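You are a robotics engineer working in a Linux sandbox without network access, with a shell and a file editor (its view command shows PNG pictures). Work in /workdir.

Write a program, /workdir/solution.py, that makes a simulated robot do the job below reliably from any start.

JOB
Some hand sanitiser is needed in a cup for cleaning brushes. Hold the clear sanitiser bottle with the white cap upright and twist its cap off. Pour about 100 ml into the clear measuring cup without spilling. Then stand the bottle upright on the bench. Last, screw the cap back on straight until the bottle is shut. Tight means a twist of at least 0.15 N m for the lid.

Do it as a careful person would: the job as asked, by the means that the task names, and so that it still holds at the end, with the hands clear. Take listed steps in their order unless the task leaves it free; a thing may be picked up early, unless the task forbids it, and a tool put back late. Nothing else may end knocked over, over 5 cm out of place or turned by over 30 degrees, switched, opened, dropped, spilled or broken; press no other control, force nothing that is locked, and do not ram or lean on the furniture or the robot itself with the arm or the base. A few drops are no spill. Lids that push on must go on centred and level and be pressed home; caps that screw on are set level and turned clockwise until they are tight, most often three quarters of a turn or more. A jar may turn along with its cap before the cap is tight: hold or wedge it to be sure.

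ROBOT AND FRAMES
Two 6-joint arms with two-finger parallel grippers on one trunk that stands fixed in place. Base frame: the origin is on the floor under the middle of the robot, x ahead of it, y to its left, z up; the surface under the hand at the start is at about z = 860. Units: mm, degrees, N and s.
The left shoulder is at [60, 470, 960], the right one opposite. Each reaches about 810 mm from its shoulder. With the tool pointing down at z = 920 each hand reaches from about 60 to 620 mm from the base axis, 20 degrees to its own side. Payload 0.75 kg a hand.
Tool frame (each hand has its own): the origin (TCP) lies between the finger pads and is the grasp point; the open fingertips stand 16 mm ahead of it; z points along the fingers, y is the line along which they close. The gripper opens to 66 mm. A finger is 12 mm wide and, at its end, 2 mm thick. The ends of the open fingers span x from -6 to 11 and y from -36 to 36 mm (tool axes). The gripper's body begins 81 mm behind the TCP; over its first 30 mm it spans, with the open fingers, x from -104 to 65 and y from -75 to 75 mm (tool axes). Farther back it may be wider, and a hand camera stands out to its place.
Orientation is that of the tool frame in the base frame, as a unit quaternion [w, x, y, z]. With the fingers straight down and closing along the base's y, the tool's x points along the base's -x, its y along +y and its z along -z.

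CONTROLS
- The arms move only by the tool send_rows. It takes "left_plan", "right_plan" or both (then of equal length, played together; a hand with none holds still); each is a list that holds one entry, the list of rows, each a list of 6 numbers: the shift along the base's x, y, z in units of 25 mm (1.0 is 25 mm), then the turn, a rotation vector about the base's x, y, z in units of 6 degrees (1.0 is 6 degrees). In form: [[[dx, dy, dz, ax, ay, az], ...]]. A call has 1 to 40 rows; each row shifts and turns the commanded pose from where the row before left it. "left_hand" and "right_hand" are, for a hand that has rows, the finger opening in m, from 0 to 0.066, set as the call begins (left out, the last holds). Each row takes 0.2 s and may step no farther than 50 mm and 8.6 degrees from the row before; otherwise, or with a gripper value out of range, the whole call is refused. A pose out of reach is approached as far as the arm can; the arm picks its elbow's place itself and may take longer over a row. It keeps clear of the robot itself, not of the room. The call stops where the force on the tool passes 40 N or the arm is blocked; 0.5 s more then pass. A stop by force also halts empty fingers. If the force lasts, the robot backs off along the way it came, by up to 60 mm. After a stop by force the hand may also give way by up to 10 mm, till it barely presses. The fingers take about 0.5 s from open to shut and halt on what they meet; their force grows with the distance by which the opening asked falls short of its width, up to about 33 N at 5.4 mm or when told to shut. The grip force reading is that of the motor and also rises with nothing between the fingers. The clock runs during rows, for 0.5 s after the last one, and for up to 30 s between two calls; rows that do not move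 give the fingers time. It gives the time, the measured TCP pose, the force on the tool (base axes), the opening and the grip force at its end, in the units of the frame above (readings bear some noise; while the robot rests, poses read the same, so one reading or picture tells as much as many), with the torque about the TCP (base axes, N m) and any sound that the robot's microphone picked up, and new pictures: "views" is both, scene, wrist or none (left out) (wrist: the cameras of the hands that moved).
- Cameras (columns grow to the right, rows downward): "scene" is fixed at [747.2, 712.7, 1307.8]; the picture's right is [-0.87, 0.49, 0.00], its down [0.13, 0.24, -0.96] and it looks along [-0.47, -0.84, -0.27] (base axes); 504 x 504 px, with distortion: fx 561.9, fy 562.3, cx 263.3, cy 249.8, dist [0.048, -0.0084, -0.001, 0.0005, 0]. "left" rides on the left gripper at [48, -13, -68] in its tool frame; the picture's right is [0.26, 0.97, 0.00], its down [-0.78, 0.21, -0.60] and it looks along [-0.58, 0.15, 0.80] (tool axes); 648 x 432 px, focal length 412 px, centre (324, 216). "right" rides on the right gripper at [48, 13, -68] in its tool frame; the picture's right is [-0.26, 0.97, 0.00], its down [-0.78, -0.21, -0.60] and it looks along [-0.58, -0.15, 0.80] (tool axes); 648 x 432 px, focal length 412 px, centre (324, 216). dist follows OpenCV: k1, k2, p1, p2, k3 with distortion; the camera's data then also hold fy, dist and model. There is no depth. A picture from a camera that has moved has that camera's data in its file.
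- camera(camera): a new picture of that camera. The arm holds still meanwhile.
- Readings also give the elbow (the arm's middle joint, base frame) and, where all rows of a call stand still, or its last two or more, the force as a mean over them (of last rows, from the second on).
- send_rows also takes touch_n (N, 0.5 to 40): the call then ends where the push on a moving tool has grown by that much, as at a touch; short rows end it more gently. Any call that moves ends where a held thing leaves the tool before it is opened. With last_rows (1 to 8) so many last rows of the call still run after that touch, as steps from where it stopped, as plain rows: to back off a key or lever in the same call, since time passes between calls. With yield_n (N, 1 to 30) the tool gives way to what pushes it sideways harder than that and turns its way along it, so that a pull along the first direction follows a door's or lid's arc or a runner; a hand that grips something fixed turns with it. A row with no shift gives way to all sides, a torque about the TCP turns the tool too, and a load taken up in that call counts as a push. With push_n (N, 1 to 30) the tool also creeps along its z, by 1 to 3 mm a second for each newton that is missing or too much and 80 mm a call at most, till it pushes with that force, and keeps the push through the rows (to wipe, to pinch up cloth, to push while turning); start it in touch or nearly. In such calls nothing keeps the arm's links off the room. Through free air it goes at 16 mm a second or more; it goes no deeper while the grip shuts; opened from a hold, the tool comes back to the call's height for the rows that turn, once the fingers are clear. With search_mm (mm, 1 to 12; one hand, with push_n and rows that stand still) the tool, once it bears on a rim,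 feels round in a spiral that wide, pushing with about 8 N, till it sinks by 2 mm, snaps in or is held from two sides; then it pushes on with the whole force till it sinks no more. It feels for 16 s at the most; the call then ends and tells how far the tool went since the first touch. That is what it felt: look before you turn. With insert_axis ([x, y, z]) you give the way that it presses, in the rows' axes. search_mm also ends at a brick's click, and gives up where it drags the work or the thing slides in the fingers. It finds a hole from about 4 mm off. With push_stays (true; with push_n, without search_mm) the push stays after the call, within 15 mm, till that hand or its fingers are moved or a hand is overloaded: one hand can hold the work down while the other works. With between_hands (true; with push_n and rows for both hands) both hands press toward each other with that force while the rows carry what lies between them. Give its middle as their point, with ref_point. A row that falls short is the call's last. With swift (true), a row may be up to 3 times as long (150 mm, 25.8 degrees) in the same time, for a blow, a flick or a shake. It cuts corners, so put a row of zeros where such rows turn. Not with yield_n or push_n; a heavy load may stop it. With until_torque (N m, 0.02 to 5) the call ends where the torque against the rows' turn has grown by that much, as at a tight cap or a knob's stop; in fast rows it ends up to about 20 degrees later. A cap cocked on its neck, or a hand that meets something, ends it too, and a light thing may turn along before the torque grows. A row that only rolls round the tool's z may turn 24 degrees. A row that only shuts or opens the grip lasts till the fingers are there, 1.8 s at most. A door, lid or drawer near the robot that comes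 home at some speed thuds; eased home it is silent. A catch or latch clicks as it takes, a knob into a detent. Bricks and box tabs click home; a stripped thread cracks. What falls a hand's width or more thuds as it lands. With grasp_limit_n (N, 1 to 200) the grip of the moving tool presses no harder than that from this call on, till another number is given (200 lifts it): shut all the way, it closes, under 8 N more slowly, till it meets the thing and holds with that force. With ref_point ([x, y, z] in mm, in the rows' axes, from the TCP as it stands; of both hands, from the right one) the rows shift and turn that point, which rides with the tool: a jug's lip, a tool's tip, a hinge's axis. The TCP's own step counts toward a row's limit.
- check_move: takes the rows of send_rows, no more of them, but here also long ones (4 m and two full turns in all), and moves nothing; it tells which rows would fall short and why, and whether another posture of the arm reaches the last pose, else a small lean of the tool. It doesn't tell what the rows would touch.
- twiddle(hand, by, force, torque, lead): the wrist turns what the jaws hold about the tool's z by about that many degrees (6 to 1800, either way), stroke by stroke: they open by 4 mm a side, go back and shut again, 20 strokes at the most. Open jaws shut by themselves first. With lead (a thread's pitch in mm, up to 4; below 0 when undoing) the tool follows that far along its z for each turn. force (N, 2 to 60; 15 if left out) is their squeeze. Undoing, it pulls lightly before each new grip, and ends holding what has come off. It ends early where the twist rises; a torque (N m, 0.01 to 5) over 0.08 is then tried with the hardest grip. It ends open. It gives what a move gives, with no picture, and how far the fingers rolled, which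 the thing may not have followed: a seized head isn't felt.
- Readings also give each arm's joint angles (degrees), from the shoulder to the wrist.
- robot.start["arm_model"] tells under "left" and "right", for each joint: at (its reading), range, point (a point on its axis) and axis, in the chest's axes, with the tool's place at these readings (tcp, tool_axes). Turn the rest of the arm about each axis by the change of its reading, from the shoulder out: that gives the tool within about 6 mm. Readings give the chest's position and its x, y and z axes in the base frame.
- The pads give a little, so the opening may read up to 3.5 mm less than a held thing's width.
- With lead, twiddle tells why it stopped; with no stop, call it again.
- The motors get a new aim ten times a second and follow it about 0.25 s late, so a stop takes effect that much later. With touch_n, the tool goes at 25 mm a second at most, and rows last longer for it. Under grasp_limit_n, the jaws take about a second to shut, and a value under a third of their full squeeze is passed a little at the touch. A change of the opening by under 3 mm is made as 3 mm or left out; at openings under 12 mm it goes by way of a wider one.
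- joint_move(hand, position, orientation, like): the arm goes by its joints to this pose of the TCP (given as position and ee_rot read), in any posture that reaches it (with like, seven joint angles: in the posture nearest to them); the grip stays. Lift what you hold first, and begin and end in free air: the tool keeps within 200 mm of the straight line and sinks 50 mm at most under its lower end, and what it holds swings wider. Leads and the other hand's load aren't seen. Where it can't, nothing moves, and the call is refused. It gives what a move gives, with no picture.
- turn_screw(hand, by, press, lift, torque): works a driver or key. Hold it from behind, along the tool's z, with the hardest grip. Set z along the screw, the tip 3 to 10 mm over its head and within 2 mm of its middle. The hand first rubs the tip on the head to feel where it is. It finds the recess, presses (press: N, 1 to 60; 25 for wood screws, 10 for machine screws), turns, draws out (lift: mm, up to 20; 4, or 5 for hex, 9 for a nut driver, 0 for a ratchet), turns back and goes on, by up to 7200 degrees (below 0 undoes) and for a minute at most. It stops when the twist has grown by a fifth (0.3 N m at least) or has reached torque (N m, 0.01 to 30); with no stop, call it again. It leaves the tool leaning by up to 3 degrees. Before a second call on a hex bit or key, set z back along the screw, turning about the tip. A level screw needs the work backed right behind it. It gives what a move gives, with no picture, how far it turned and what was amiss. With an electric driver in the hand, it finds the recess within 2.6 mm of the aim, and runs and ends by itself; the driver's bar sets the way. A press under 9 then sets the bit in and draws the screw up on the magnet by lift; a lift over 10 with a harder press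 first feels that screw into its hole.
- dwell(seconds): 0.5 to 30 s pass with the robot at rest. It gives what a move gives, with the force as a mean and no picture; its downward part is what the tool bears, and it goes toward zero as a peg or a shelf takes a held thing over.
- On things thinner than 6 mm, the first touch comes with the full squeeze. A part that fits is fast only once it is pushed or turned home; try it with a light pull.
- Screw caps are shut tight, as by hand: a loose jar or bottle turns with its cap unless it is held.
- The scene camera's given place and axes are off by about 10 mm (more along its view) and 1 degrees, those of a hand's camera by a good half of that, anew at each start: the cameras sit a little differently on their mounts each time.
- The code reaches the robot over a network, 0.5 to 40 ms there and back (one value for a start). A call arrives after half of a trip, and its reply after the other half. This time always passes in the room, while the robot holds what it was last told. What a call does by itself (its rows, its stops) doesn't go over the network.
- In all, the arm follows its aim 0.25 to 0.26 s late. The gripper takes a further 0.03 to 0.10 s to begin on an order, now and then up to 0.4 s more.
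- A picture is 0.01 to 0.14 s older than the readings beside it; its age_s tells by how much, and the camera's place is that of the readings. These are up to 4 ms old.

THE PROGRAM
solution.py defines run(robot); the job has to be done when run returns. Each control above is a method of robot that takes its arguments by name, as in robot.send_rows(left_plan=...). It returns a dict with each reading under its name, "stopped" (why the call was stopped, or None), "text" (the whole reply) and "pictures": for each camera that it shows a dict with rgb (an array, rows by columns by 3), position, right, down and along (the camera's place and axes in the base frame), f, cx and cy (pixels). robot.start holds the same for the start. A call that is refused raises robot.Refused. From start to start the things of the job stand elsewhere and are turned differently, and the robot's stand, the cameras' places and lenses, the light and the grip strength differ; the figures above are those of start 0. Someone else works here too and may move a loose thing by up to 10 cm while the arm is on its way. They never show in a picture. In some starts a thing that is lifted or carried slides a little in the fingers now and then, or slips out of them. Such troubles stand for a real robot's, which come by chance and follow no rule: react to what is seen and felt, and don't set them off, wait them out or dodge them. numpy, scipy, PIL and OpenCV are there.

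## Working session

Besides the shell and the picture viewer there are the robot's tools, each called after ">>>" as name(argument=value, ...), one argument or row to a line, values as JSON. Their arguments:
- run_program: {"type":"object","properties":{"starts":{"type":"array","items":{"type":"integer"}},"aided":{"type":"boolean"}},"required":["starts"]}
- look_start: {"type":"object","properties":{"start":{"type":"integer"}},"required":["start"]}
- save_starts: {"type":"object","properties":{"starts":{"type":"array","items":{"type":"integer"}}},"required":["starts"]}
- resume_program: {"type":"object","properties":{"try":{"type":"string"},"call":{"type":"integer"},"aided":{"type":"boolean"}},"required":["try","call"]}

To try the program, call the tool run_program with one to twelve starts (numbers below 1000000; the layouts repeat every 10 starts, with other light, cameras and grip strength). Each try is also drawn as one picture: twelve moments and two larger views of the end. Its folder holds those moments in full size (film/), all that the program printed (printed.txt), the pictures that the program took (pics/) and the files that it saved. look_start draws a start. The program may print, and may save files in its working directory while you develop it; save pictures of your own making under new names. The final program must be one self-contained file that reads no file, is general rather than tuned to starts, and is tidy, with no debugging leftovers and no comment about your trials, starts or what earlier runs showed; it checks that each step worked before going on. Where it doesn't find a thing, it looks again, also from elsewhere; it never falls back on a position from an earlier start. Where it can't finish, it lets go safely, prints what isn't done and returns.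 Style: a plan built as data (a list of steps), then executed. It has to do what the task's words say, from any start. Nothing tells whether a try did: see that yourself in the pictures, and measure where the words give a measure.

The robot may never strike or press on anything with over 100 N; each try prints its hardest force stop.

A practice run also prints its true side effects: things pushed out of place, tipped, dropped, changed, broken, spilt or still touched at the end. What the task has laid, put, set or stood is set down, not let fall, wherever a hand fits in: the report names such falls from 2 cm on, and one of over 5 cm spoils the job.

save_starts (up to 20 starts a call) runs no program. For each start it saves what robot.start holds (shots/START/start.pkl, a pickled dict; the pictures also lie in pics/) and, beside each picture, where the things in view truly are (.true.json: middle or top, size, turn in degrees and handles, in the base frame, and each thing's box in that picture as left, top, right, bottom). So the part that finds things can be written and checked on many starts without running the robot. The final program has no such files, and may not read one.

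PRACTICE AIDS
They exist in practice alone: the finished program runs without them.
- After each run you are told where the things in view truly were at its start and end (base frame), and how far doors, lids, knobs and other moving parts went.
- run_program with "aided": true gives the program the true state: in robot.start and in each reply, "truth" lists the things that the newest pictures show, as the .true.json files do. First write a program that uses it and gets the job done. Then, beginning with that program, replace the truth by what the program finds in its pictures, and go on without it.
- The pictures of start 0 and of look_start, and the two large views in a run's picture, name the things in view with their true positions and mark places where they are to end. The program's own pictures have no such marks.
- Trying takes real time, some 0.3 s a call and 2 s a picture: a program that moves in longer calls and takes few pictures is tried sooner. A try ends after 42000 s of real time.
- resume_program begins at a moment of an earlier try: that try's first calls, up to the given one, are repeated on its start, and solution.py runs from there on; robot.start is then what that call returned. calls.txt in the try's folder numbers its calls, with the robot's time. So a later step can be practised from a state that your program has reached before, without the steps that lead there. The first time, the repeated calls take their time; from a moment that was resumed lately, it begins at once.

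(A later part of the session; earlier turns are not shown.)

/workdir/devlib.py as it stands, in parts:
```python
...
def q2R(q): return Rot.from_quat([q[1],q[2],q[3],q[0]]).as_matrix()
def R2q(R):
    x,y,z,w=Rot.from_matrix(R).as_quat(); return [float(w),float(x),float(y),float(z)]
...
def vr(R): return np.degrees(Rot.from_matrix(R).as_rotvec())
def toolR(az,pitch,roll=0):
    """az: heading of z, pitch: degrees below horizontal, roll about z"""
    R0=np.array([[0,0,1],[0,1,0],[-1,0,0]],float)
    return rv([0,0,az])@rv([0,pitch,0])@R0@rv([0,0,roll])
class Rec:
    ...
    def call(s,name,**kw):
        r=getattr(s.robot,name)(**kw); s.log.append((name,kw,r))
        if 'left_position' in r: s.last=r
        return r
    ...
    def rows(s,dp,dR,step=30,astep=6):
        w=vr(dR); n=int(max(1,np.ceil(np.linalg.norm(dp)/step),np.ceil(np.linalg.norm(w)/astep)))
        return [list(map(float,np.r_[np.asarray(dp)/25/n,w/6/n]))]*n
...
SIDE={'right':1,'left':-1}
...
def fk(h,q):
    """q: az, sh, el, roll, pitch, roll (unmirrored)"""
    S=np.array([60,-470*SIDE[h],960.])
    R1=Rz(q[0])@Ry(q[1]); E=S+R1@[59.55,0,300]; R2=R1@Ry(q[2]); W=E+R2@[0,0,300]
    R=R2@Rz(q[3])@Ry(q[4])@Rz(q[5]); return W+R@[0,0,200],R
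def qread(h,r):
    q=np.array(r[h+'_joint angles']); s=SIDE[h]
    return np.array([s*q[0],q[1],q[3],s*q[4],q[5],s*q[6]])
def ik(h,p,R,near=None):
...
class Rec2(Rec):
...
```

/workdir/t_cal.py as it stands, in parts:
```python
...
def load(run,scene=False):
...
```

>>> run_program(
  starts=[0,1,2,3,4,5],
)

```text
start 0: the program ran to its end; ended at 52 s after 43 calls; force stops 0; side effects: none; picture: runs/004_start0/film.png
truly, at the start (base frame, mm): sanitiser bottle middle [448.0, -17.0, 949.0], turned -29.0 degrees; mixing cup middle [377.0, 217.0, 908.0], turned 45.0 degrees; pouring bench top [650.0, 100.0, 860.0], turned -90.0 degrees; lid middle [448.0, -17.0, 1033.0], turned -29.0 degrees
truly, at the end (base frame, mm): sanitiser bottle middle [448.0, -17.0, 949.0], turned -29.0 degrees; mixing cup middle [377.0, 217.0, 908.0], turned 45.0 degrees; pouring bench top [650.0, 100.0, 860.0], turned -90.0 degrees; lid middle [448.0, -17.0, 1033.0], turned -29.0 degrees; drip tray middle [770.0, -100.0, 939.0], turned 90.0 degrees; pouring turntable plate middle [770.0, -100.0, 918.0], turned to -0.0 degrees (shut 0.0, open 360.0)
truly, parts that move: turntable dial turns from 0 (shut) to 120 (open) degrees: 0 at the start, 0 to 0 on the way, 0 at the end; pouring turntable plate turns from 0 (shut) to 360 (open) degrees: -0 at the start, -0 to -0 on the way, -0 at the end
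.55] [1.42 0.88 1.85 0.11 1.01 1.04]
cmd 1.5 22.9 [  0.14  -5.92 -21.87  28.95  54.74 -26.82] [1.65 1.05 2.2  0.55 1.3  1.46]
cmd 1.8 23.6 [  0.18  -5.9  -21.44  28.08  55.11 -25.35] [2.08 1.57 1.46 0.52 1.88 1.37]
cmd 2.1 24.3 [  0.24  -5.91 -21.37  23.45  56.01 -20.24] [2.45 1.28 2.68 0.86 1.46 1.88]
cmd 2.4 25.0 [  0.41  -5.89 -20.86  24.08  55.98 -20.46] [2.58 1.65 2.95 1.26 1.98 2.14]
cmd 2.7 25.7 [  0.44  -5.77 -20.58  24.49  56.31 -20.42] [3.01 2.08 3.11 1.58 2.51 2.35]
cmd 3.0 26.7 [  0.74  -5.69 -20.01  24.71  56.6  -20.19] [3.23 2.48 3.29 1.89 2.78 2.7 ]
cmd 3.0 27.4 [  0.72  -5.66 -19.98  26.    56.64 -21.42] [3.24 2.44 3.4  1.89 2.71 2.72]
cmd 2.7 28.4 [  0.76  -5.6  -19.97  25.24  56.8  -21.  ] [3.22 2.5  3.75 1.84 2.4  2.82]
cmd 2.4 29.1 [  0.74  -5.66 -20.03  23.36  56.2  -19.37] [2.89 2.5  3.65 1.65 2.21 2.4 ]
cmd 2.1 29.8 [  0.51  -5.59 -20.33  25.94  55.98 -22.65] [2.76 2.42 3.58 1.19 1.82 2.02]
cmd 1.8 30.6 [  0.41  -5.63 -20.51  25.44  55.56 -22.66] [2.43 2.48 1.9  0.83 2.16 1.75]
cmd 1.5 31.3 [  0.11  -5.63 -21.02  29.06  55.35 -26.94] [1.99 2.3  1.61 0.7  1.72 1.51]
cmd 1.2 32.0 [  0.06  -5.58 -21.46  27.4   54.92 -25.43] [1.8  2.3  1.21 0.21 1.67 1.1 ]
cmd 0.9 33.0 [ -0.36  -5.61 -21.88  32.51  54.77 -31.38] [1.41 2.26 1.57 0.11 0.43 1.02]
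cmd 0.6 33.7 [ -0.29  -5.6  -22.16  28.66  54.11 -27.69] [ 1.11  2.44  0.92 -0.09  0.94  0.64]
cmd 0.3 34.4 [ -0.3   -5.65 -22.49  29.15  53.91 -28.87] [ 0.84  1.88  1.11 -0.45  0.13  0.57]
cmd 0.0 35.1 [ -0.29  -5.62 -22.6   26.13  53.02 -26.24] [ 0.6   1.02  1.42 -0.75 -0.59  0.04]
cmd 0.0 35.9 [ -0.35  -5.67 -22.56  30.29  52.93 -30.42] [ 0.57  1.02  1.39 -0.75 -0.57  0.01]
cmd -3.0 37.3 [ -1.77  -7.67 -26.04 -21.46  50.03  16.74] [-2.62 -1.11 -2.98 -3.59 -2.62 -2.85]
cmd -3.0 38.0 [ -1.81  -7.72 -26.12 -77.01  50.08  72.09] [-2.57 -1.   -3.25 -3.88 -2.48 -2.95]
cmd -3.0 38.7 [ -1.77  -7.73 -26.12  16.63  50.07 -21.48] [-2.59 -1.23 -2.87 -3.81 -2.72 -2.93]
cmd 0.0 40.3 [ -1.1   -7.64 -23.25  38.71  52.84 -39.17] [ 0.06  0.25 -0.77 -0.87  0.5  -0.32]
cmd 0.0 41.0 [ -1.08  -7.54 -23.28  39.15  53.3  -39.4 ] [ 0.08  0.37 -0.91 -0.82  0.68 -0.38]
cmd 0.0 41.7 [ -1.07  -7.53 -23.22  39.92  53.24 -40.16] [ 0.09  0.42 -1.02 -0.82  0.74 -0.37]
moves real 180.680193901062 sim 41.7 calls 40
left 0.9000020027160645
right 2.080021619796753
scene 0.9436929225921631
dwell 36.883976459503174
end 52.2 [ -1.03  -7.42 -22.97  40.01  53.27 -40.1 ] [ 0.17  0.53 -1.06 -0.82  0.67 -0.29]
end Mon Dec 28 16:32:13 2026

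start 1: the program ran to its end; ended at 52 s after 43 calls; force stops 0; side effects: none; picture: runs/004_start1/film.png
truly, at the start (base frame, mm): sanitiser bottle middle [553.0, -86.0, 949.0], turned 78.0 degrees; mixing cup middle [563.0, 51.0, 908.0], turned 9.0 degrees; pouring bench top [700.0, 150.0, 860.0], turned -90.0 degrees; lid middle [553.0, -86.0, 1033.0], turned 78.0 degrees
truly, at the end (base frame, mm): sanitiser bottle middle [553.0, -86.0, 949.0], turned 78.0 degrees; mixing cup middle [563.0, 51.0, 908.0], turned 9.0 degrees; pouring bench top [700.0, 150.0, 860.0], turned -90.0 degrees; lid middle [553.0, -86.0, 1033.0], turned 78.0 degrees; turntable dial middle [760.0, -215.0, 921.0], turned to 0.0 degrees (shut 0.0, open 120.0); drip tray middle [820.0, -50.0, 939.0], turned 90.0 degrees; pouring turntable plate middle [820.0, -50.0, 918.0], turned to -0.0 degrees (shut 0.0, open 360.0)
truly, parts that move: turntable dial turns from 0 (shut) to 120 (open) degrees: 0 at the start, 0 to 0 on the way, 0 at the end; pouring turntable plate turns from 0 (shut) to 360 (open) degrees: -0 at the start, -0 to -0 on the way, -0 at the end
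8  53.52 -32.82] [ 1.58  2.06  0.62 -0.33  1.63  1.25]
cmd 1.5 23.8 [ -0.07  -5.5  -21.56  34.57  53.92 -32.29] [1.63 1.98 1.44 0.44 1.86 1.29]
cmd 1.8 24.5 [  0.21  -5.51 -21.36  28.54  54.48 -25.53] [2.1  2.03 1.74 0.5  2.01 1.79]
cmd 2.1 25.2 [  0.34  -5.52 -21.17  25.67  54.73 -22.49] [2.38 2.2  1.83 0.72 2.72 1.82]
cmd 2.4 26.0 [  0.45  -5.51 -20.61  30.35  55.08 -26.85] [2.68 2.09 2.17 0.96 2.95 2.22]
cmd 2.7 26.7 [  0.42  -5.39 -20.21  31.85  55.35 -27.67] [2.97 2.12 2.54 1.29 3.05 2.3 ]
cmd 3.0 27.6 [  0.82  -5.09 -19.91  24.14  55.65 -19.59] [3.32 2.1  3.66 1.59 2.91 3.08]
cmd 3.0 28.3 [  0.74  -5.06 -19.92  25.72  55.85 -21.37] [3.34 2.1  3.67 1.58 2.89 2.93]
cmd 2.7 29.0 [  0.72  -5.04 -19.91  28.    55.78 -24.01] [3.31 2.25 3.21 1.54 3.31 3.06]
cmd 2.4 29.8 [  0.53  -5.04 -20.    29.65  55.84 -26.18] [2.91 2.28 3.2  1.38 2.89 2.42]
cmd 2.1 30.5 [  0.54  -5.02 -20.28  29.93  55.15 -26.59] [2.63 2.14 2.72 1.18 2.7  2.  ]
cmd 1.8 31.2 [  0.46  -5.01 -20.63  29.59  54.59 -26.82] [2.26 2.11 2.59 1.03 2.56 1.98]
cmd 1.5 31.9 [  0.3   -5.02 -21.08  30.5   54.37 -28.24] [2.22 2.18 1.61 0.27 2.41 1.45]
cmd 1.2 32.9 [  0.19  -5.02 -21.35  33.37  54.17 -31.75] [1.78 2.14 1.64 0.21 1.39 1.18]
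cmd 0.9 33.8 [  0.14  -5.07 -21.63  27.5   53.82 -26.05] [ 1.49  2.04  1.43 -0.05  1.35  0.88]
cmd 0.6 34.7 [ -0.19  -5.11 -22.08  33.73  53.4  -33.09] [ 1.29  2.09  1.13 -0.48  1.03  0.74]
cmd 0.3 35.4 [ -0.2   -5.12 -22.34  31.6   53.2  -31.07] [ 1.01  2.24 -0.69 -0.74  1.58  0.34]
cmd 0.0 36.2 [ -0.41  -5.16 -22.71  37.54  52.68 -37.64] [ 0.72  1.84  0.07 -1.1   0.81  0.15]
cmd 0.0 36.9 [ -0.42  -5.16 -22.72  41.06  52.4  -41.02] [ 0.69  1.72  0.21 -1.04  0.68  0.15]
cmd -3.0 37.7 [ -0.59  -6.09 -23.77  32.5   51.33 -34.24] [-0.63  0.21 -1.36 -2.79 -0.56 -1.39]
cmd -3.0 38.4 [ -0.72  -6.09 -23.79  40.82  51.29 -42.48] [-0.67  0.24 -1.72 -2.78 -0.48 -1.45]
cmd -3.0 39.1 [ -0.73  -6.11 -23.87  38.18  51.38 -39.85] [-0.67  0.32 -1.93 -2.79 -0.36 -1.4 ]
cmd 0.0 40.0 [  0.12  -5.   -22.39  33.05  54.56 -29.75] [1.78 1.34 0.41 0.59 1.67 1.46]
cmd 0.0 40.8 [  0.14  -4.95 -22.47  31.33  54.89 -28.35] [1.78 1.24 0.74 0.71 1.49 1.52]
cmd 0.0 41.5 [  0.15  -4.96 -22.37  31.75  54.81 -28.77] [1.81 1.32 0.65 0.66 1.61 1.52]
moves real 164.0326018333435 sim 41.5 calls 40
left 1.438502311706543
right 1.9988560676574707
scene 0.9719581604003906
dwell 40.24098086357117
end 52.0 [  0.28  -4.82 -22.19  29.06  54.97 -26.06] [1.98 1.88 0.32 0.63 2.24 1.68]
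end Mon Dec 28 16:33:25 2026

start 2: the program ran to its end; ended at 53 s after 43 calls; force stops 0; side effects: none; picture: runs/004_start2/film.png
truly, at the start (base frame, mm): sanitiser bottle middle [489.0, -224.0, 949.0], turned -110.0 degrees; mixing cup middle [459.0, 133.0, 908.0], turned -71.0 degrees; pouring bench top [700.0, 200.0, 860.0], turned -90.0 degrees; lid middle [489.0, -224.0, 1033.0], turned -110.0 degrees
truly, at the end (base frame, mm): sanitiser bottle middle [489.0, -224.0, 949.0], turned -110.0 degrees; mixing cup middle [459.0, 133.0, 908.0], turned -71.0 degrees; pouring bench top [700.0, 200.0, 860.0], turned -90.0 degrees; lid middle [489.0, -224.0, 1033.0], turned -110.0 degrees; turntable dial middle [760.0, -165.0, 921.0], turned to 0.0 degrees (shut 0.0, open 120.0); cat figure middle [646.0, -419.0, 934.0], turned -104.0 degrees; drip tray middle [820.0, 0.0, 939.0], turned 90.0 degrees; mixing cup middle [650.0, 306.0, 908.0], turned 90.0 degrees; pouring turntable plate middle [820.0, 0.0, 918.0], turned to -0.0 degrees (shut 0.0, open 360.0)
truly, parts that move: turntable dial turns from 0 (shut) to 120 (open) degrees: 0 at the start, 0 to 0 on the way, 0 at the end; pouring turntable plate turns from 0 (shut) to 360 (open) degrees: -0 at the start, -0 to -0 on the way, -0 at the end; pouring bench b one drawer slides from 0 (shut) to 400 (open) mm: 0 at the start, 0 to 0 on the way, 0 at the end; pouring bench c one drawer slides from 0 (shut) to 400 (open) mm: 0 at the start, 0 to 0 on the way, 0 at the end
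85  0.91 -0.16  1.76  1.07]
cmd 1.5 23.0 [  0.17  -5.68 -21.5   35.69  53.9  -33.62] [1.93 2.19 0.87 0.16 2.21 1.05]
cmd 1.8 23.8 [  0.28  -5.71 -21.28  27.86  54.13 -25.13] [2.25 2.07 1.39 0.33 2.39 1.51]
cmd 2.1 24.6 [  0.5   -5.57 -21.17  22.44  54.53 -19.3 ] [2.51 1.85 2.99 0.5  1.81 1.94]
cmd 2.4 25.3 [  0.88  -5.37 -20.89  21.75  55.07 -18.19] [2.65 1.97 2.82 1.16 2.25 2.01]
cmd 2.7 26.0 [  0.87  -5.06 -20.64  23.82  55.41 -19.89] [3.22 1.91 3.67 1.22 2.33 2.66]
cmd 3.0 26.8 [  0.94  -4.81 -20.28  24.52  55.49 -20.04] [3.36 2.48 3.41 1.65 3.44 2.63]
cmd 3.0 27.5 [  0.91  -4.78 -20.28  25.36  55.62 -20.95] [3.37 2.49 3.38 1.65 3.47 2.65]
cmd 2.7 28.3 [  0.93  -4.81 -20.27  22.46  55.79 -18.28] [3.33 2.61 2.65 1.62 3.56 2.6 ]
cmd 2.4 29.0 [  0.94  -4.83 -20.19  24.01  55.33 -20.36] [2.99 2.6  2.48 1.54 3.23 2.23]
cmd 2.1 30.1 [  0.83  -4.83 -20.3   22.88  54.81 -19.62] [2.85 2.75 1.86 0.91 2.96 2.01]
cmd 1.8 30.8 [  0.7   -4.84 -20.52  25.03  54.59 -22.12] [2.29 2.6  1.9  0.85 2.56 1.93]
cmd 1.5 31.7 [  0.44  -4.84 -20.95  22.19  54.33 -19.99] [2.12 2.65 0.83 0.44 2.66 1.53]
cmd 1.2 32.7 [  0.26  -4.85 -21.32  27.12  54.01 -25.36] [1.99 2.52 1.37 0.11 1.49 1.25]
cmd 0.9 33.6 [  0.15  -4.85 -21.78  21.62  53.93 -20.42] [ 1.49  2.37  1.22 -0.04  1.49  1.04]
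cmd 0.6 34.5 [  0.03  -4.97 -21.88  28.59  52.96 -27.86] [ 1.23  1.84  1.1  -0.49  0.81  0.58]
cmd 0.3 35.2 [ -0.01  -5.08 -22.06  30.98  52.7  -30.76] [ 0.84  1.66  1.19 -0.58  0.74  0.15]
cmd 0.0 36.2 [ -0.13  -5.37 -22.4   27.53  52.04 -27.73] [ 0.54  1.59  0.13 -1.11  0.73 -0.19]
cmd 0.0 36.9 [ -0.12  -5.39 -22.37  27.82  51.83 -27.98] [ 0.53  1.63 -0.   -1.11  0.82 -0.2 ]
cmd -3.0 37.8 [ -0.51  -6.31 -23.24  23.18  50.77 -24.98] [-0.77  1.2  -3.28 -2.98  0.41 -1.67]
cmd -3.0 38.6 [ -0.51  -6.29 -23.42  22.5   50.68 -24.12] [-0.82  1.29 -3.5  -2.98  0.54 -1.72]
cmd -3.0 39.3 [ -0.53  -6.3  -23.45  28.38  50.68 -30.31] [-0.84  1.24 -3.45 -2.92  0.44 -1.71]
cmd 0.0 40.5 [  0.28  -4.99 -22.34  27.72  54.59 -24.74] [ 1.72  3.74 -2.47  0.5   3.65  1.17]
cmd 0.0 41.2 [  0.33  -4.96 -22.38  26.51  54.72 -23.45] [ 1.72  3.76 -2.54  0.5   3.69  1.17]
cmd 0.0 42.0 [  0.34  -4.95 -22.33  26.73  54.66 -23.66] [ 1.76  3.53 -2.14  0.44  3.37  1.17]
moves real 182.95951533317566 sim 42.0 calls 40
left 1.2729277610778809
right 2.0260159969329834
scene 1.0091221332550049
dwell 38.706300020217896
end 52.6 [  0.34  -4.83 -22.19  27.88  54.99 -24.82] [ 1.82  3.76 -2.55  0.56  3.59  1.25]
end Mon Dec 28 16:32:19 2026

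start 3: the program ran to its end; ended at 53 s after 43 calls; force stops 0; side effects: none; picture: runs/004_start3/film.png
truly, at the start (base frame, mm): sanitiser bottle middle [350.0, -19.0, 949.0], turned -78.0 degrees; mixing cup middle [310.0, 263.0, 908.0], turned 20.0 degrees; pouring bench top [700.0, 150.0, 860.0], turned -90.0 degrees; lid middle [350.0, -19.0, 1033.0], turned -78.0 degrees; mixing cup middle [518.0, 420.0, 908.0], turned 90.0 degrees
truly, at the end (base frame, mm): sanitiser bottle middle [350.0, -19.0, 949.0], turned -78.0 degrees; mixing cup middle [310.0, 263.0, 908.0], turned 20.0 degrees; lid middle [350.0, -19.0, 1033.0], turned -78.0 degrees; turntable dial middle [760.0, -215.0, 921.0], turned to 0.0 degrees (shut 0.0, open 120.0); drip tray middle [820.0, -50.0, 939.0], turned 90.0 degrees; pouring turntable plate middle [820.0, -50.0, 918.0], turned to -0.0 degrees (shut 0.0, open 360.0); mixing cup middle [518.0, 420.0, 908.0], turned 90.0 degrees
truly, parts that move: turntable dial turns from 0 (shut) to 120 (open) degrees: 0 at the start, 0 to 0 on the way, 0 at the end; pouring turntable plate turns from 0 (shut) to 360 (open) degrees: -0 at the start, -0 to -0 on the way, -0 at the end
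53] [1.53 1.57 0.94 0.11 1.48 0.99]
cmd 1.5 23.7 [ -0.09  -5.87 -21.92  29.75  54.69 -27.52] [1.72 1.56 1.35 0.73 2.09 1.36]
cmd 1.8 24.5 [ -0.04  -5.86 -21.65  27.62  54.92 -25.23] [2.02 1.49 2.04 0.76 1.73 1.67]
cmd 2.1 25.4 [  0.19  -5.82 -21.38  24.59  55.26 -21.46] [2.25 1.78 1.97 1.28 2.22 2.04]
cmd 2.4 26.2 [  0.37  -5.75 -21.01  23.7   55.92 -19.74] [2.66 2.3  2.36 1.34 2.6  2.01]
cmd 2.7 26.9 [  0.39  -5.59 -20.95  25.76  56.68 -21.8 ] [2.81 2.59 2.37 1.86 2.99 2.29]
cmd 3.0 27.9 [  0.61  -5.42 -20.43  25.1   56.79 -20.65] [3.05 3.33 2.31 2.27 3.83 2.77]
cmd 3.0 28.6 [  0.65  -5.43 -20.33  24.83  56.64 -20.27] [3.09 3.32 2.33 2.28 3.82 2.81]
cmd 2.7 29.3 [  0.6   -5.41 -20.36  23.16  56.76 -18.97] [3.11 3.31 1.66 2.03 3.89 2.83]
cmd 2.4 30.1 [  0.54  -5.43 -20.33  26.93  56.53 -23.26] [2.69 3.3  1.71 1.93 3.34 2.36]
cmd 2.1 30.8 [  0.64  -5.43 -20.5   22.24  56.04 -18.68] [2.47 3.4  1.67 1.46 2.74 2.03]
cmd 1.8 31.8 [  0.35  -5.42 -20.7   26.42  55.7  -23.73] [2.23 3.34 1.02 0.95 2.75 1.76]
cmd 1.5 32.5 [  0.11  -5.43 -20.91  25.85  55.39 -23.48] [2.03 3.17 1.33 0.61 2.1  1.41]
cmd 1.2 33.2 [  0.04  -5.42 -21.19  26.33  54.81 -24.37] [1.59 3.01 0.98 0.54 1.6  1.04]
cmd 0.9 34.1 [ -0.28  -5.43 -21.63  30.62  54.86 -29.51] [1.26 2.87 0.33 0.11 1.57 1.03]
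cmd 0.6 34.8 [ -0.25  -5.52 -21.69  31.48  54.09 -30.45] [ 1.11  2.63  0.28 -0.14  1.24  0.71]
cmd 0.3 35.5 [ -0.36  -5.53 -22.14  32.32  53.52 -31.95] [ 0.64  2.81 -0.81 -0.24  1.48  0.2 ]
cmd 0.0 36.4 [ -0.53  -5.78 -22.59  31.63  53.46 -31.66] [ 0.44  2.3  -0.52 -0.83  0.93 -0.27]
cmd 0.0 37.1 [ -0.6   -5.84 -22.52  35.31  53.24 -35.32] [ 0.5   2.42 -0.79 -1.    1.14 -0.3 ]
cmd -3.0 38.7 [ -1.39  -7.63 -24.59  44.89  51.05 -48.39] [-2.51 -1.55 -2.36 -3.6  -2.54 -2.91]
cmd -3.0 39.4 [ -1.38  -7.64 -24.61  45.34  50.99 -48.79] [-2.5  -1.74 -2.1  -3.65 -2.77 -2.91]
cmd -3.0 40.1 [ -1.31  -7.69 -24.67  27.84  50.94 -31.32] [-2.49 -1.65 -2.3  -3.65 -2.66 -2.91]
cmd 0.0 41.1 [ -0.83  -6.97 -22.92  34.87  54.22 -33.57] [ 0.37 -0.15 -0.77 -1.16  0.4  -0.16]
cmd 0.0 41.8 [ -0.69  -6.86 -22.91  30.42  54.15 -29.39] [ 0.41 -0.33  0.02 -1.04  0.35 -0.15]
cmd 0.0 42.6 [ -0.75  -6.84 -22.88  32.63  54.25 -31.54] [ 0.42 -0.3  -0.02 -1.04  0.37 -0.14]
moves real 167.07405710220337 sim 42.6 calls 40
left 1.4958314895629883
right 2.0738296508789062
scene 1.0585436820983887
dwell 39.6055953502655
end 53.2 [ -0.67  -6.73 -22.63  31.86  54.45 -30.81] [ 0.43 -0.13 -0.13 -0.99  0.46 -0.1 ]
end Mon Dec 28 16:33:30 2026

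start 4: the program ran to its end; ended at 49 s after 43 calls; force stops 0; side effects: none; picture: runs/004_start4/film.png
truly, at the start (base frame, mm): sanitiser bottle middle [369.0, -111.0, 949.0], turned 83.0 degrees; mixing cup middle [524.0, -2.0, 908.0], turned -13.0 degrees; pouring bench top [650.0, 100.0, 860.0], turned -90.0 degrees; lid middle [369.0, -111.0, 1033.0], turned 83.0 degrees; mixing cup middle [540.0, 398.0, 908.0], turned 90.0 degrees; mixing cup middle [600.0, 278.0, 908.0], turned 90.0 degrees
truly, at the end (base frame, mm): sanitiser bottle middle [369.0, -111.0, 949.0], turned 83.0 degrees; mixing cup middle [524.0, -2.0, 908.0], turned -13.0 degrees; pouring bench top [650.0, 100.0, 860.0], turned -90.0 degrees; lid middle [369.0, -111.0, 1033.0], turned 83.0 degrees; turntable dial middle [710.0, -265.0, 921.0], turned to 0.0 degrees (shut 0.0, open 120.0); drip tray middle [770.0, -100.0, 939.0], turned 90.0 degrees; pouring turntable plate middle [770.0, -100.0, 918.0], turned to -0.0 degrees (shut 0.0, open 360.0); mixing cup middle [600.0, 278.0, 908.0], turned 90.0 degrees; mixing cup middle [540.0, 398.0, 908.0], turned 90.0 degrees
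truly, parts that move: turntable dial turns from 0 (shut) to 120 (open) degrees: 0 at the start, 0 to 0 on the way, 0 at the end; pouring turntable plate turns from 0 (shut) to 360 (open) degrees: -0 at the start, -0 to -0 on the way, -0 at the end
 53.25 -27.21] [0.98 1.76 1.91 1.17 0.43 0.81]
cmd 1.5 21.0 [  0.13  -5.55 -21.75  27.94  54.15 -25.76] [1.25 1.71 2.04 1.44 1.2  1.2 ]
cmd 1.8 21.7 [  0.21  -5.49 -21.45  27.35  54.32 -24.67] [1.54 1.74 2.43 1.65 1.24 1.58]
cmd 2.1 22.4 [  0.56  -5.51 -21.09  23.88  54.38 -20.65] [1.91 1.67 2.89 2.05 1.24 2.16]
cmd 2.4 23.4 [  0.85  -5.42 -20.75  22.26  54.72 -18.71] [2.2  2.17 2.81 2.22 1.89 2.18]
cmd 2.7 24.1 [  0.88  -5.3  -20.42  21.57  55.15 -17.56] [2.56 2.46 3.17 2.35 2.15 2.48]
cmd 3.0 24.9 [  1.05  -5.08 -20.12  24.48  55.69 -20.13] [2.82 2.65 3.79 2.9  2.28 2.97]
cmd 3.0 25.7 [  1.07  -5.06 -20.11  24.73  55.75 -20.17] [2.92 2.68 3.97 2.85 2.17 2.94]
cmd 2.7 26.6 [  1.03  -5.05 -20.    26.16  55.47 -21.98] [2.67 2.84 3.18 2.93 2.61 2.75]
cmd 2.4 27.3 [  0.99  -5.06 -20.16  22.46  55.59 -19.01] [2.46 2.87 2.47 2.57 2.54 2.34]
cmd 2.1 28.0 [  0.98  -5.07 -20.24  22.21  54.78 -18.88] [2.27 2.92 2.23 2.   2.14 2.05]
cmd 1.8 28.7 [  0.83  -5.05 -20.69  19.98  54.77 -17.01] [1.83 2.64 2.66 1.87 1.59 1.65]
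cmd 1.5 29.6 [  0.7   -5.1  -20.88  23.14  53.93 -21.01] [1.6  2.78 1.6  1.5  1.61 1.62]
cmd 1.2 30.3 [  0.53  -5.07 -21.17  24.43  53.63 -22.41] [1.26 2.62 1.81 1.27 1.09 1.12]
cmd 0.9 31.0 [  0.26  -5.06 -21.72  29.17  53.63 -28.01] [0.88 2.77 1.04 1.11 0.9  0.68]
cmd 0.6 31.8 [  0.2   -5.08 -21.8   27.78  52.75 -26.89] [0.64 2.58 1.09 0.7  0.22 0.77]
cmd 0.3 32.6 [  0.09  -5.06 -22.02  27.19  52.26 -26.72] [0.3  2.38 0.92 0.56 0.03 0.37]
cmd 0.0 33.4 [ -0.23  -5.26 -22.58  34.5   52.32 -34.86] [ 0.01  2.04  0.58  0.2  -0.21 -0.13]
cmd 0.0 34.1 [ -0.24  -5.32 -22.6   35.76  52.26 -36.  ] [-0.    2.06  0.5   0.2  -0.15  0.01]
cmd -3.0 35.0 [ -0.68  -6.57 -24.    32.86  50.56 -35.1 ] [-3.03 -1.34 -1.17 -2.46 -3.53 -2.99]
cmd -3.0 35.7 [ -0.76  -6.54 -24.12  36.92  50.59 -39.22] [-3.04 -1.26 -1.4  -2.46 -3.38 -3.01]
cmd -3.0 36.4 [ -0.77  -6.56 -24.2   31.13  50.67 -33.43] [-3.04 -1.44 -1.15 -2.51 -3.61 -3.02]
cmd 0.0 37.3 [  0.26  -5.43 -22.73  25.48  53.95 -23.25] [-0.33 -0.88  1.05 -0.1  -1.25 -0.35]
cmd 0.0 38.0 [  0.36  -5.43 -22.54  23.9   54.01 -21.69] [-0.17 -0.77  1.14 -0.16 -1.08 -0.32]
cmd 0.0 38.8 [  0.38  -5.45 -22.46  24.14  53.95 -21.93] [-0.17 -0.82  1.26 -0.16 -1.16 -0.32]
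moves real 167.67907547950745 sim 38.8 calls 40
left 0.9546780586242676
right 1.9004404544830322
scene 0.9486629962921143
dwell 37.55310797691345
end 49.3 [  0.52  -5.3  -22.21  22.59  53.85 -20.35] [-0.15 -0.53  1.25 -0.05 -0.88 -0.41]
end Mon Dec 28 16:32:00 2026

start 5: the program ran to its end; ended at 51 s after 43 calls; force stops 0; side effects: none; picture: runs/004_start5/film.png
truly, at the start (base frame, mm): sanitiser bottle middle [362.0, -104.0, 949.0], turned 109.0 degrees; mixing cup middle [391.0, 157.0, 908.0], turned -154.0 degrees; pouring bench top [650.0, 100.0, 860.0], turned -90.0 degrees; lid middle [362.0, -104.0, 1033.0], turned 109.0 degrees; mixing cup middle [434.0, 370.0, 908.0], turned 90.0 degrees
truly, at the end (base frame, mm): sanitiser bottle middle [362.0, -104.0, 949.0], turned 109.0 degrees; mixing cup middle [391.0, 157.0, 908.0], turned -154.0 degrees; lid middle [362.0, -104.0, 1033.0], turned 109.0 degrees; mixing cup middle [434.0, 370.0, 908.0], turned 90.0 degrees; drip tray middle [770.0, -100.0, 939.0], turned 90.0 degrees; pouring turntable plate middle [770.0, -100.0, 918.0], turned to -0.0 degrees (shut 0.0, open 360.0)
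truly, parts that move: turntable dial turns from 0 (shut) to 120 (open) degrees: 0 at the start, 0 to 0 on the way, 0 at the end; pouring turntable plate turns from 0 (shut) to 360 (open) degrees: -0 at the start, -0 to -0 on the way, -0 at the end
8] [1.53 1.76 0.74 0.07 1.86 1.13]
cmd 1.5 22.9 [  0.33  -5.48 -21.68  25.3   53.65 -22.9 ] [1.85 1.97 0.88 0.21 2.07 1.16]
cmd 1.8 23.6 [  0.37  -5.44 -21.49  23.2   54.24 -20.2 ] [2.04 1.99 1.19 0.77 2.35 1.49]
cmd 2.1 24.4 [  0.51  -5.43 -21.11  26.69  54.29 -23.47] [2.56 1.86 2.07 0.73 2.31 2.  ]
cmd 2.4 25.2 [  0.67  -5.42 -20.74  25.78  54.92 -22.32] [2.77 1.83 2.26 1.27 2.49 2.04]
cmd 2.7 26.1 [  0.75  -5.37 -20.51  23.91  55.48 -19.7 ] [3.03 2.39 2.24 1.66 3.22 2.53]
cmd 3.0 26.9 [  1.04  -5.1  -20.11  22.27  55.67 -17.77] [3.37 2.66 2.4  1.87 3.34 3.01]
cmd 3.0 27.6 [  1.2   -5.11 -19.9   20.28  55.58 -15.7 ] [3.37 2.59 2.56 1.87 3.25 3.01]
cmd 2.7 28.3 [  1.05  -5.07 -19.94  24.29  55.8  -20.  ] [3.39 2.84 2.4  1.6  3.42 3.01]
cmd 2.4 29.0 [  0.92  -5.08 -19.88  26.23  55.25 -22.39] [3.11 2.64 2.51 1.41 3.22 2.65]
cmd 2.1 29.8 [  0.89  -5.05 -20.05  25.73  54.62 -22.12] [2.9  2.85 1.7  1.11 3.21 2.25]
cmd 1.8 30.5 [  0.68  -5.06 -20.63  24.73  54.63 -21.77] [2.6  2.79 1.78 0.69 2.54 1.75]
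cmd 1.5 31.2 [  0.73  -5.1  -20.78  21.15  53.93 -18.48] [2.1  2.83 1.5  0.53 2.48 1.7 ]
cmd 1.2 31.9 [  0.25  -5.05 -21.14  30.04  53.94 -28.39] [1.96 2.81 0.46 0.07 2.47 1.35]
cmd 0.9 32.6 [  0.25  -5.17 -21.51  27.35  53.34 -25.91] [1.53 2.74 0.54 0.01 1.69 0.95]
cmd 0.6 33.4 [  0.12  -5.12 -22.09  29.71  53.08 -28.91] [ 1.32  2.8  -0.85 -0.49  2.05  0.51]
cmd 0.3 34.3 [  0.02  -5.14 -22.24  33.8   52.45 -33.42] [ 1.1   2.33 -0.49 -1.02  1.29  0.4 ]
cmd 0.0 35.0 [ -0.13  -5.28 -22.51  28.08  52.3  -28.13] [ 0.64  1.73 -0.37 -1.11  0.84 -0.1 ]
cmd 0.0 35.7 [ -0.14  -5.31 -22.59  27.15  52.39 -27.21] [ 0.59  1.98 -1.07 -1.17  1.14 -0.03]
cmd -3.0 36.5 [ -0.62  -6.31 -23.37  35.68  51.24 -37.58] [-0.69  0.53 -1.77 -2.87 -0.11 -1.19]
cmd -3.0 37.2 [ -0.7   -6.32 -23.53  32.53  51.36 -34.38] [-0.77  0.48 -1.81 -2.74 -0.22 -1.22]
cmd -3.0 37.9 [ -0.66  -6.34 -23.53  28.95  51.21 -30.71] [-0.74  0.44 -1.8  -2.86 -0.25 -1.24]
cmd 0.0 38.9 [  0.15  -5.09 -22.    33.47  54.61 -30.49] [ 1.87  2.45 -1.04  0.43  2.84  1.23]
cmd 0.0 39.7 [  0.13  -5.06 -21.98  31.16  54.83 -28.13] [ 1.83  2.42 -0.92  0.55  2.8   1.25]
cmd 0.0 40.4 [  0.14  -5.05 -21.94  31.31  54.78 -28.27] [ 1.85  2.39 -0.85  0.55  2.75  1.26]
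moves real 177.46699452400208 sim 40.4 calls 40
left 0.9578757286071777
right 1.7490155696868896
scene 0.9863038063049316
dwell 38.01097059249878
end 51.0 [  0.19  -4.93 -21.81  31.24  54.95 -28.31] [ 1.92  2.58 -0.91  0.56  2.89  1.35]
end Mon Dec 28 16:32:09 2026
```

```bash
cd /workdir; grep -h -e begin -e real -e '^end [A-Z]' -e '^left' -e '^right' -e '^scene' -e dwell runs/004_start*/printed.txt | tr '\n' ' ' | sed 's/begin/\nbegin/g'; echo; cat runs/004_start0/printed.txt | head -37
```

```text
begin Mon Dec 28 16:28:31 2026 moves real 180.680193901062 sim 41.7 calls 40 left 0.9000020027160645 right 2.080021619796753 scene 0.9436929225921631 dwell 36.883976459503174 end Mon Dec 28 16:32:13 2026 
begin Mon Dec 28 16:29:57 2026 moves real 164.0326018333435 sim 41.5 calls 40 left 1.438502311706543 right 1.9988560676574707 scene 0.9719581604003906 dwell 40.24098086357117 end Mon Dec 28 16:33:25 2026 
begin Mon Dec 28 16:28:33 2026 moves real 182.95951533317566 sim 42.0 calls 40 left 1.2729277610778809 right 2.0260159969329834 scene 1.0091221332550049 dwell 38.706300020217896 end Mon Dec 28 16:32:19 2026 
begin Mon Dec 28 16:29:59 2026 moves real 167.07405710220337 sim 42.6 calls 40 left 1.4958314895629883 right 2.0738296508789062 scene 1.0585436820983887 dwell 39.6055953502655 end Mon Dec 28 16:33:30 2026 
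begin Mon Dec 28 16:28:31 2026 moves real 167.67907547950745 sim 38.8 calls 40 left 0.9546780586242676 right 1.9004404544830322 scene 0.9486629962921143 dwell 37.55310797691345 end Mon Dec 28 16:32:00 2026 
begin Mon Dec 28 16:28:30 2026 moves real 177.46699452400208 sim 40.4 calls 40 left 0.9578757286071777 right 1.7490155696868896 scene 0.9863038063049316 dwell 38.01097059249878 end Mon Dec 28 16:32:09 2026 
begin Mon Dec 28 16:28:31 2026
a 14.0 [ -0.88  -7.52 -23.25  40.52  53.2  -40.58] [ 0.53 -1.19  1.89 -0.92 -0.6  -0.22]
cmd 3.0 15.1 [  0.85  -5.34 -20.59  21.04  56.64 -16.52] [3.19 2.26 4.12 1.89 2.44 2.7 ]
cmd 3.0 15.8 [  0.81  -5.33 -20.52  20.98  56.86 -16.36] [3.19 2.26 4.12 1.89 2.44 2.7 ]
cmd 3.0 16.6 [  0.82  -5.31 -20.46  21.13  56.78 -16.51] [3.2  2.26 4.13 1.88 2.43 2.56]
cmd 0.0 17.6 [ -0.12  -5.78 -22.64  22.79  53.47 -22.66] [ 0.69  1.01  2.63 -0.8  -0.92  0.27]
cmd 0.0 18.3 [ -0.22  -5.8  -22.86  25.03  53.6  -24.94] [ 0.65  0.94  2.58 -0.85 -0.96  0.31]
cmd 0.0 19.0 [ -0.23  -5.83 -22.94  24.53  53.69 -24.44] [ 0.67  0.8   2.74 -0.91 -1.13  0.21]
cmd 0.3 19.7 [ -0.19  -5.86 -22.87  26.2   53.55 -25.62] [ 0.66  0.81  2.44 -0.63 -0.58  0.32]
cmd 0.6 20.4 [ -0.22  -5.86 -22.89  28.11  53.87 -27.05] [ 0.8   0.92  1.89 -0.39 -0.04  0.55]
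cmd 0.9 21.3 [ -0.01  -5.94 -22.31  24.13  53.7  -22.77] [ 1.1   0.68  2.46 -0.04  0.03  0.6 ]
cmd 1.2 22.0 [  0.14  -5.88 -22.07  22.46  54.26 -20.55] [1.42 0.88 1.85 0.11 1.01 1.04]
cmd 1.5 22.9 [  0.14  -5.92 -21.87  28.95  54.74 -26.82] [1.65 1.05 2.2  0.55 1.3  1.46]
cmd 1.8 23.6 [  0.18  -5.9  -21.44  28.08  55.11 -25.35] [2.08 1.57 1.46 0.52 1.88 1.37]
cmd 2.1 24.3 [  0.24  -5.91 -21.37  23.45  56.01 -20.24] [2.45 1.28 2.68 0.86 1.46 1.88]
cmd 2.4 25.0 [  0.41  -5.89 -20.86  24.08  55.98 -20.46] [2.58 1.65 2.95 1.26 1.98 2.14]
cmd 2.7 25.7 [  0.44  -5.77 -20.58  24.49  56.31 -20.42] [3.01 2.08 3.11 1.58 2.51 2.35]
cmd 3.0 26.7 [  0.74  -5.69 -20.01  24.71  56.6  -20.19] [3.23 2.48 3.29 1.89 2.78 2.7 ]
cmd 3.0 27.4 [  0.72  -5.66 -19.98  26.    56.64 -21.42] [3.24 2.44 3.4  1.89 2.71 2.72]
cmd 2.7 28.4 [  0.76  -5.6  -19.97  25.24  56.8  -21.  ] [3.22 2.5  3.75 1.84 2.4  2.82]
cmd 2.4 29.1 [  0.74  -5.66 -20.03  23.36  56.2  -19.37] [2.89 2.5  3.65 1.65 2.21 2.4 ]
cmd 2.1 29.8 [  0.51  -5.59 -20.33  25.94  55.98 -22.65] [2.76 2.42 3.58 1.19 1.82 2.02]
cmd 1.8 30.6 [  0.41  -5.63 -20.51  25.44  55.56 -22.66] [2.43 2.48 1.9  0.83 2.16 1.75]
cmd 1.5 31.3 [  0.11  -5.63 -21.02  29.06  55.35 -26.94] [1.99 2.3  1.61 0.7  1.72 1.51]
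cmd 1.2 32.0 [  0.06  -5.58 -21.46  27.4   54.92 -25.43] [1.8  2.3  1.21 0.21 1.67 1.1 ]
cmd 0.9 33.0 [ -0.36  -5.61 -21.88  32.51  54.77 -31.38] [1.41 2.26 1.57 0.11 0.43 1.02]
cmd 0.6 33.7 [ -0.29  -5.6  -22.16  28.66  54.11 -27.69] [ 1.11  2.44  0.92 -0.09  0.94  0.64]
cmd 0.3 34.4 [ -0.3   -5.65 -22.49  29.15  53.91 -28.87] [ 0.84  1.88  1.11 -0.45  0.13  0.57]
cmd 0.0 35.1 [ -0.29  -5.62 -22.6   26.13  53.02 -26.24] [ 0.6   1.02  1.42 -0.75 -0.59  0.04]
cmd 0.0 35.9 [ -0.35  -5.67 -22.56  30.29  52.93 -30.42] [ 0.57  1.02  1.39 -0.75 -0.57  0.01]
cmd -3.0 37.3 [ -1.77  -7.67 -26.04 -21.46  50.03  16.74] [-2.62 -1.11 -2.98 -3.59 -2.62 -2.85]
cmd -3.0 38.0 [ -1.81  -7.72 -26.12 -77.01  50.08  72.09] [-2.57 -1.   -3.25 -3.88 -2.48 -2.95]
cmd -3.0 38.7 [ -1.77  -7.73 -26.12  16.63  50.07 -21.48] [-2.59 -1.23 -2.87 -3.81 -2.72 -2.93]
cmd 0.0 40.3 [ -1.1   -7.64 -23.25  38.71  52.84 -39.17] [ 0.06  0.25 -0.77 -0.87  0.5  -0.32]
cmd 0.0 41.0 [ -1.08  -7.54 -23.28  39.15  53.3  -39.4 ] [ 0.08  0.37 -0.91 -0.82  0.68 -0.38]
cmd 0.0 41.7 [ -1.07  -7.53 -23.22  39.92  53.24 -40.16] [ 0.09  0.42 -1.02 -0.82  0.74 -0.37]
moves real 180.680193901062 sim 41.7 calls 40
```

```bash
cd /workdir
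python3 - <<'EOF'
import pickle,numpy as np
from devlib import *
np.set_printoptions(precision=3,suppress=True,linewidth=200)
for run in ('003_start0','003_start4'):
  L=pickle.load(open(f'runs/{run}/log.pkl','rb'))
  for h in SIDE:
    A=[];B=[];last=L[0][2]
    for name,kw,r in L:
        if 'left_position' in r: last=r
        if name=='camera' and kw['camera']==h:
            p,R=fk(h,qread(h,last)); p1=np.array(last[h+'_position']);R1=q2R(last[h+'_ee_rot']); c=r['pictures'][h]; Rc=np.c_[c['right'],c['down'],c['along']]
            A.append(np.r_[p1-p,vr(R1@R.T), R.T@(c['position']-p),vr(R.T@Rc), R1.T@(c['position']-p1),vr(R1.T@Rc)])
    A=np.array(A); print(run,h,'pose-fk',A[:,:6].std(0),'cam-fk',A[:,6:12].std(0),'cam-pose',A[:,12:].std(0)); print('   mean',A.mean(0)[:12])
  for name,kw,r in L:
    if name=='send_rows' and 'short' in r['text']: print([l for l in r['text'].split('\n') if 'short' in l], [k for k in r if not k.startswith(('left','right','chest'))]); break
EOF
```

```text
003_start0 right pose-fk [0.276 0.187 0.329 0.068 0.078 0.051] cam-fk [0.624 0.429 0.333 0.063 0.073 0.063] cam-pose [0.565 0.395 0.297 0.078 0.072 0.051]
   mean [ -0.084  -0.055   0.298   0.051  -0.006  -0.018  47.368  13.196 -68.116 -25.734 -33.359 100.799]
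003_start0 left pose-fk [0.21  0.289 0.325 0.057 0.083 0.061] cam-fk [0.276 0.178 0.231 0.054 0.068 0.039] cam-pose [0.188 0.146 0.166 0.061 0.064 0.05 ]
   mean [ -0.026  -0.007   0.15   -0.039   0.018   0.038  47.464 -12.478 -67.938 -31.209 -23.976  72.289]
["right hand out of reach, approached as far as the arm can: row 7 (row 7: the arm can't take that pose from this posture; short by 15.0 mm and 6.0 degrees)"] ['stopped', 'text', 't', 'truth', 'pictures']
003_start4 right pose-fk [0.33  0.173 0.315 0.05  0.071 0.065] cam-fk [0.399 0.635 0.4   0.053 0.05  0.044] cam-pose [0.418 0.551 0.362 0.06  0.052 0.04 ]
   mean [ -0.081  -0.018   0.171   0.042  -0.008  -0.032  47.186  12.653 -67.366 -25.711 -33.438 100.818]
003_start4 left pose-fk [0.282 0.213 0.433 0.07  0.068 0.072] cam-fk [0.309 0.227 0.291 0.049 0.058 0.047] cam-pose [0.193 0.201 0.188 0.052 0.054 0.047]
   mean [ -0.094   0.039   0.22   -0.042  -0.008   0.031  47.42  -12.756 -67.941 -31.223 -24.009  72.385]
["right hand out of reach, approached as far as the arm can: row 7 (row 7: the arm can't take that pose from this posture; short by 17.0 mm and 7.0 degrees)"] ['stopped', 'text', 't', 'truth', 'pictures']
```

```bash
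cd /workdir; cat > solution.py <<'EOF'
import sys,time; sys.path.insert(0,'/workdir')
from devlib import *
def run(robot):
    np.set_printoptions(precision=2,suppress=True,linewidth=200)
    f=open('out.txt','w'); r=Rec2(robot)
    def jm(h,q):
        p,R=fk(h,q); s=SIDE[h]
        x=r.call('joint_move',hand=h,position=list(map(float,p)),orientation=R2q(R),like=list(map(float,[s*q[0],q[1],0,q[2],s*q[3],q[4],s*q[5]]))); r.cmd[h]=(p,R)
        print('jm',h,x['t'],qread(h,x)-q,[l for l in x['text'].split('\n') if not l.startswith(('left_','right_','chest'))],file=f)
    P={'right':([400,-120,1040],toolR(46,0)),'left':([330,90,1130],toolR(-55,90))}
    for h in SIDE: jm(h,ik(h,[300,-470*SIDE[h],1160],toolR(0,90)))
    P['right']=([380,-220,1020],toolR(38,0))
    Q={h:ik(h,*P[h]) for h in SIDE}
    for h in SIDE: jm(h,Q[h])
    def show(tag): print(tag,'%.1f'%r.last['t'],*[qread(h,r.last)-Q[h] for h in SIDE],'short' in r.last['text'],file=f)
    def step(d):
        kw={}
        for h in SIDE:
            p,R=r.cmd[h]; p1,R1=fk(h,Q[h]+d); kw[h+'_plan']=[r.rows(p1-p,R1@R.T,20,4)]; r.cmd[h]=(p1,R1)
        n=max(len(v[0]) for v in kw.values())
        for v in kw.values(): v[0]=v[0]+[[0]*6]*(n-len(v[0]))
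        r.call('send_rows',**kw); show('cmd %4.1f'%d[0])
    show('a')
    for d in (0,0,3,3,3,0,0,0,0.3,0.6,0.9,1.2,1.5,1.8,2.1,2.4,2.7,3,3,2.7,2.4,2.1,1.8,1.5,1.2,0.9,0.6,0.3,0,0,-3,-3,-3,0,0,0): step(np.ones(6)*d)
    r.call('dwell',seconds=5); show('end'); f.close()
EOF
```

```text
(no output)
```

>>> run_program(
  starts=[0,4],
)

```text
start 0: the program ran to its end; ended at 43 s after 41 calls; force stops 0; side effects: none; picture: runs/005_start0/film.png
truly, at the start (base frame, mm): sanitiser bottle middle [448.0, -17.0, 949.0], turned -29.0 degrees; mixing cup middle [377.0, 217.0, 908.0], turned 45.0 degrees; pouring bench top [650.0, 100.0, 860.0], turned -90.0 degrees; lid middle [448.0, -17.0, 1033.0], turned -29.0 degrees
truly, at the end (base frame, mm): sanitiser bottle middle [448.0, -17.0, 949.0], turned -29.0 degrees; mixing cup middle [377.0, 217.0, 908.0], turned 45.0 degrees; pouring bench top [650.0, 100.0, 860.0], turned -90.0 degrees; lid middle [448.0, -17.0, 1033.0], turned -29.0 degrees; cat figure middle [596.0, -519.0, 934.0], turned -104.0 degrees; drip tray middle [770.0, -100.0, 939.0], turned 90.0 degrees; pouring turntable plate middle [770.0, -100.0, 918.0], turned to -0.0 degrees (shut 0.0, open 360.0)
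truly, parts that move: turntable dial turns from 0 (shut) to 120 (open) degrees: 0 at the start, 0 to 0 on the way, 0 at the end; pouring turntable plate turns from 0 (shut) to 360 (open) degrees: -0 at the start, -0 to -0 on the way, -0 at the end; pouring bench c one drawer slides from 0 (shut) to 400 (open) mm: 0 at the start, 0 to 0 on the way, 0 at the end

start 4: the program ran to its end; ended at 42 s after 41 calls; force stops 0; side effects: none; picture: runs/005_start4/film.png
truly, at the start (base frame, mm): sanitiser bottle middle [369.0, -111.0, 949.0], turned 83.0 degrees; mixing cup middle [524.0, -2.0, 908.0], turned -13.0 degrees; pouring bench top [650.0, 100.0, 860.0], turned -90.0 degrees; lid middle [369.0, -111.0, 1033.0], turned 83.0 degrees; mixing cup middle [540.0, 398.0, 908.0], turned 90.0 degrees; mixing cup middle [600.0, 278.0, 908.0], turned 90.0 degrees
truly, at the end (base frame, mm): sanitiser bottle middle [369.0, -111.0, 949.0], turned 83.0 degrees; mixing cup middle [524.0, -2.0, 908.0], turned -13.0 degrees; pouring bench top [650.0, 100.0, 860.0], turned -90.0 degrees; lid middle [369.0, -111.0, 1033.0], turned 83.0 degrees; turntable dial middle [710.0, -265.0, 921.0], turned to 0.0 degrees (shut 0.0, open 120.0); cat figure middle [596.0, -519.0, 934.0], turned -104.0 degrees; mixing cup middle [600.0, 278.0, 908.0], turned 90.0 degrees; drip tray middle [770.0, -100.0, 939.0], turned 90.0 degrees; pouring turntable plate middle [770.0, -100.0, 918.0], turned to -0.0 degrees (shut 0.0, open 360.0); mixing cup middle [540.0, 398.0, 908.0], turned 90.0 degrees
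truly, parts that move: turntable dial turns from 0 (shut) to 120 (open) degrees: 0 at the start, 0 to 0 on the way, 0 at the end; pouring turntable plate turns from 0 (shut) to 360 (open) degrees: -0 at the start, -0 to -0 on the way, -0 at the end
```

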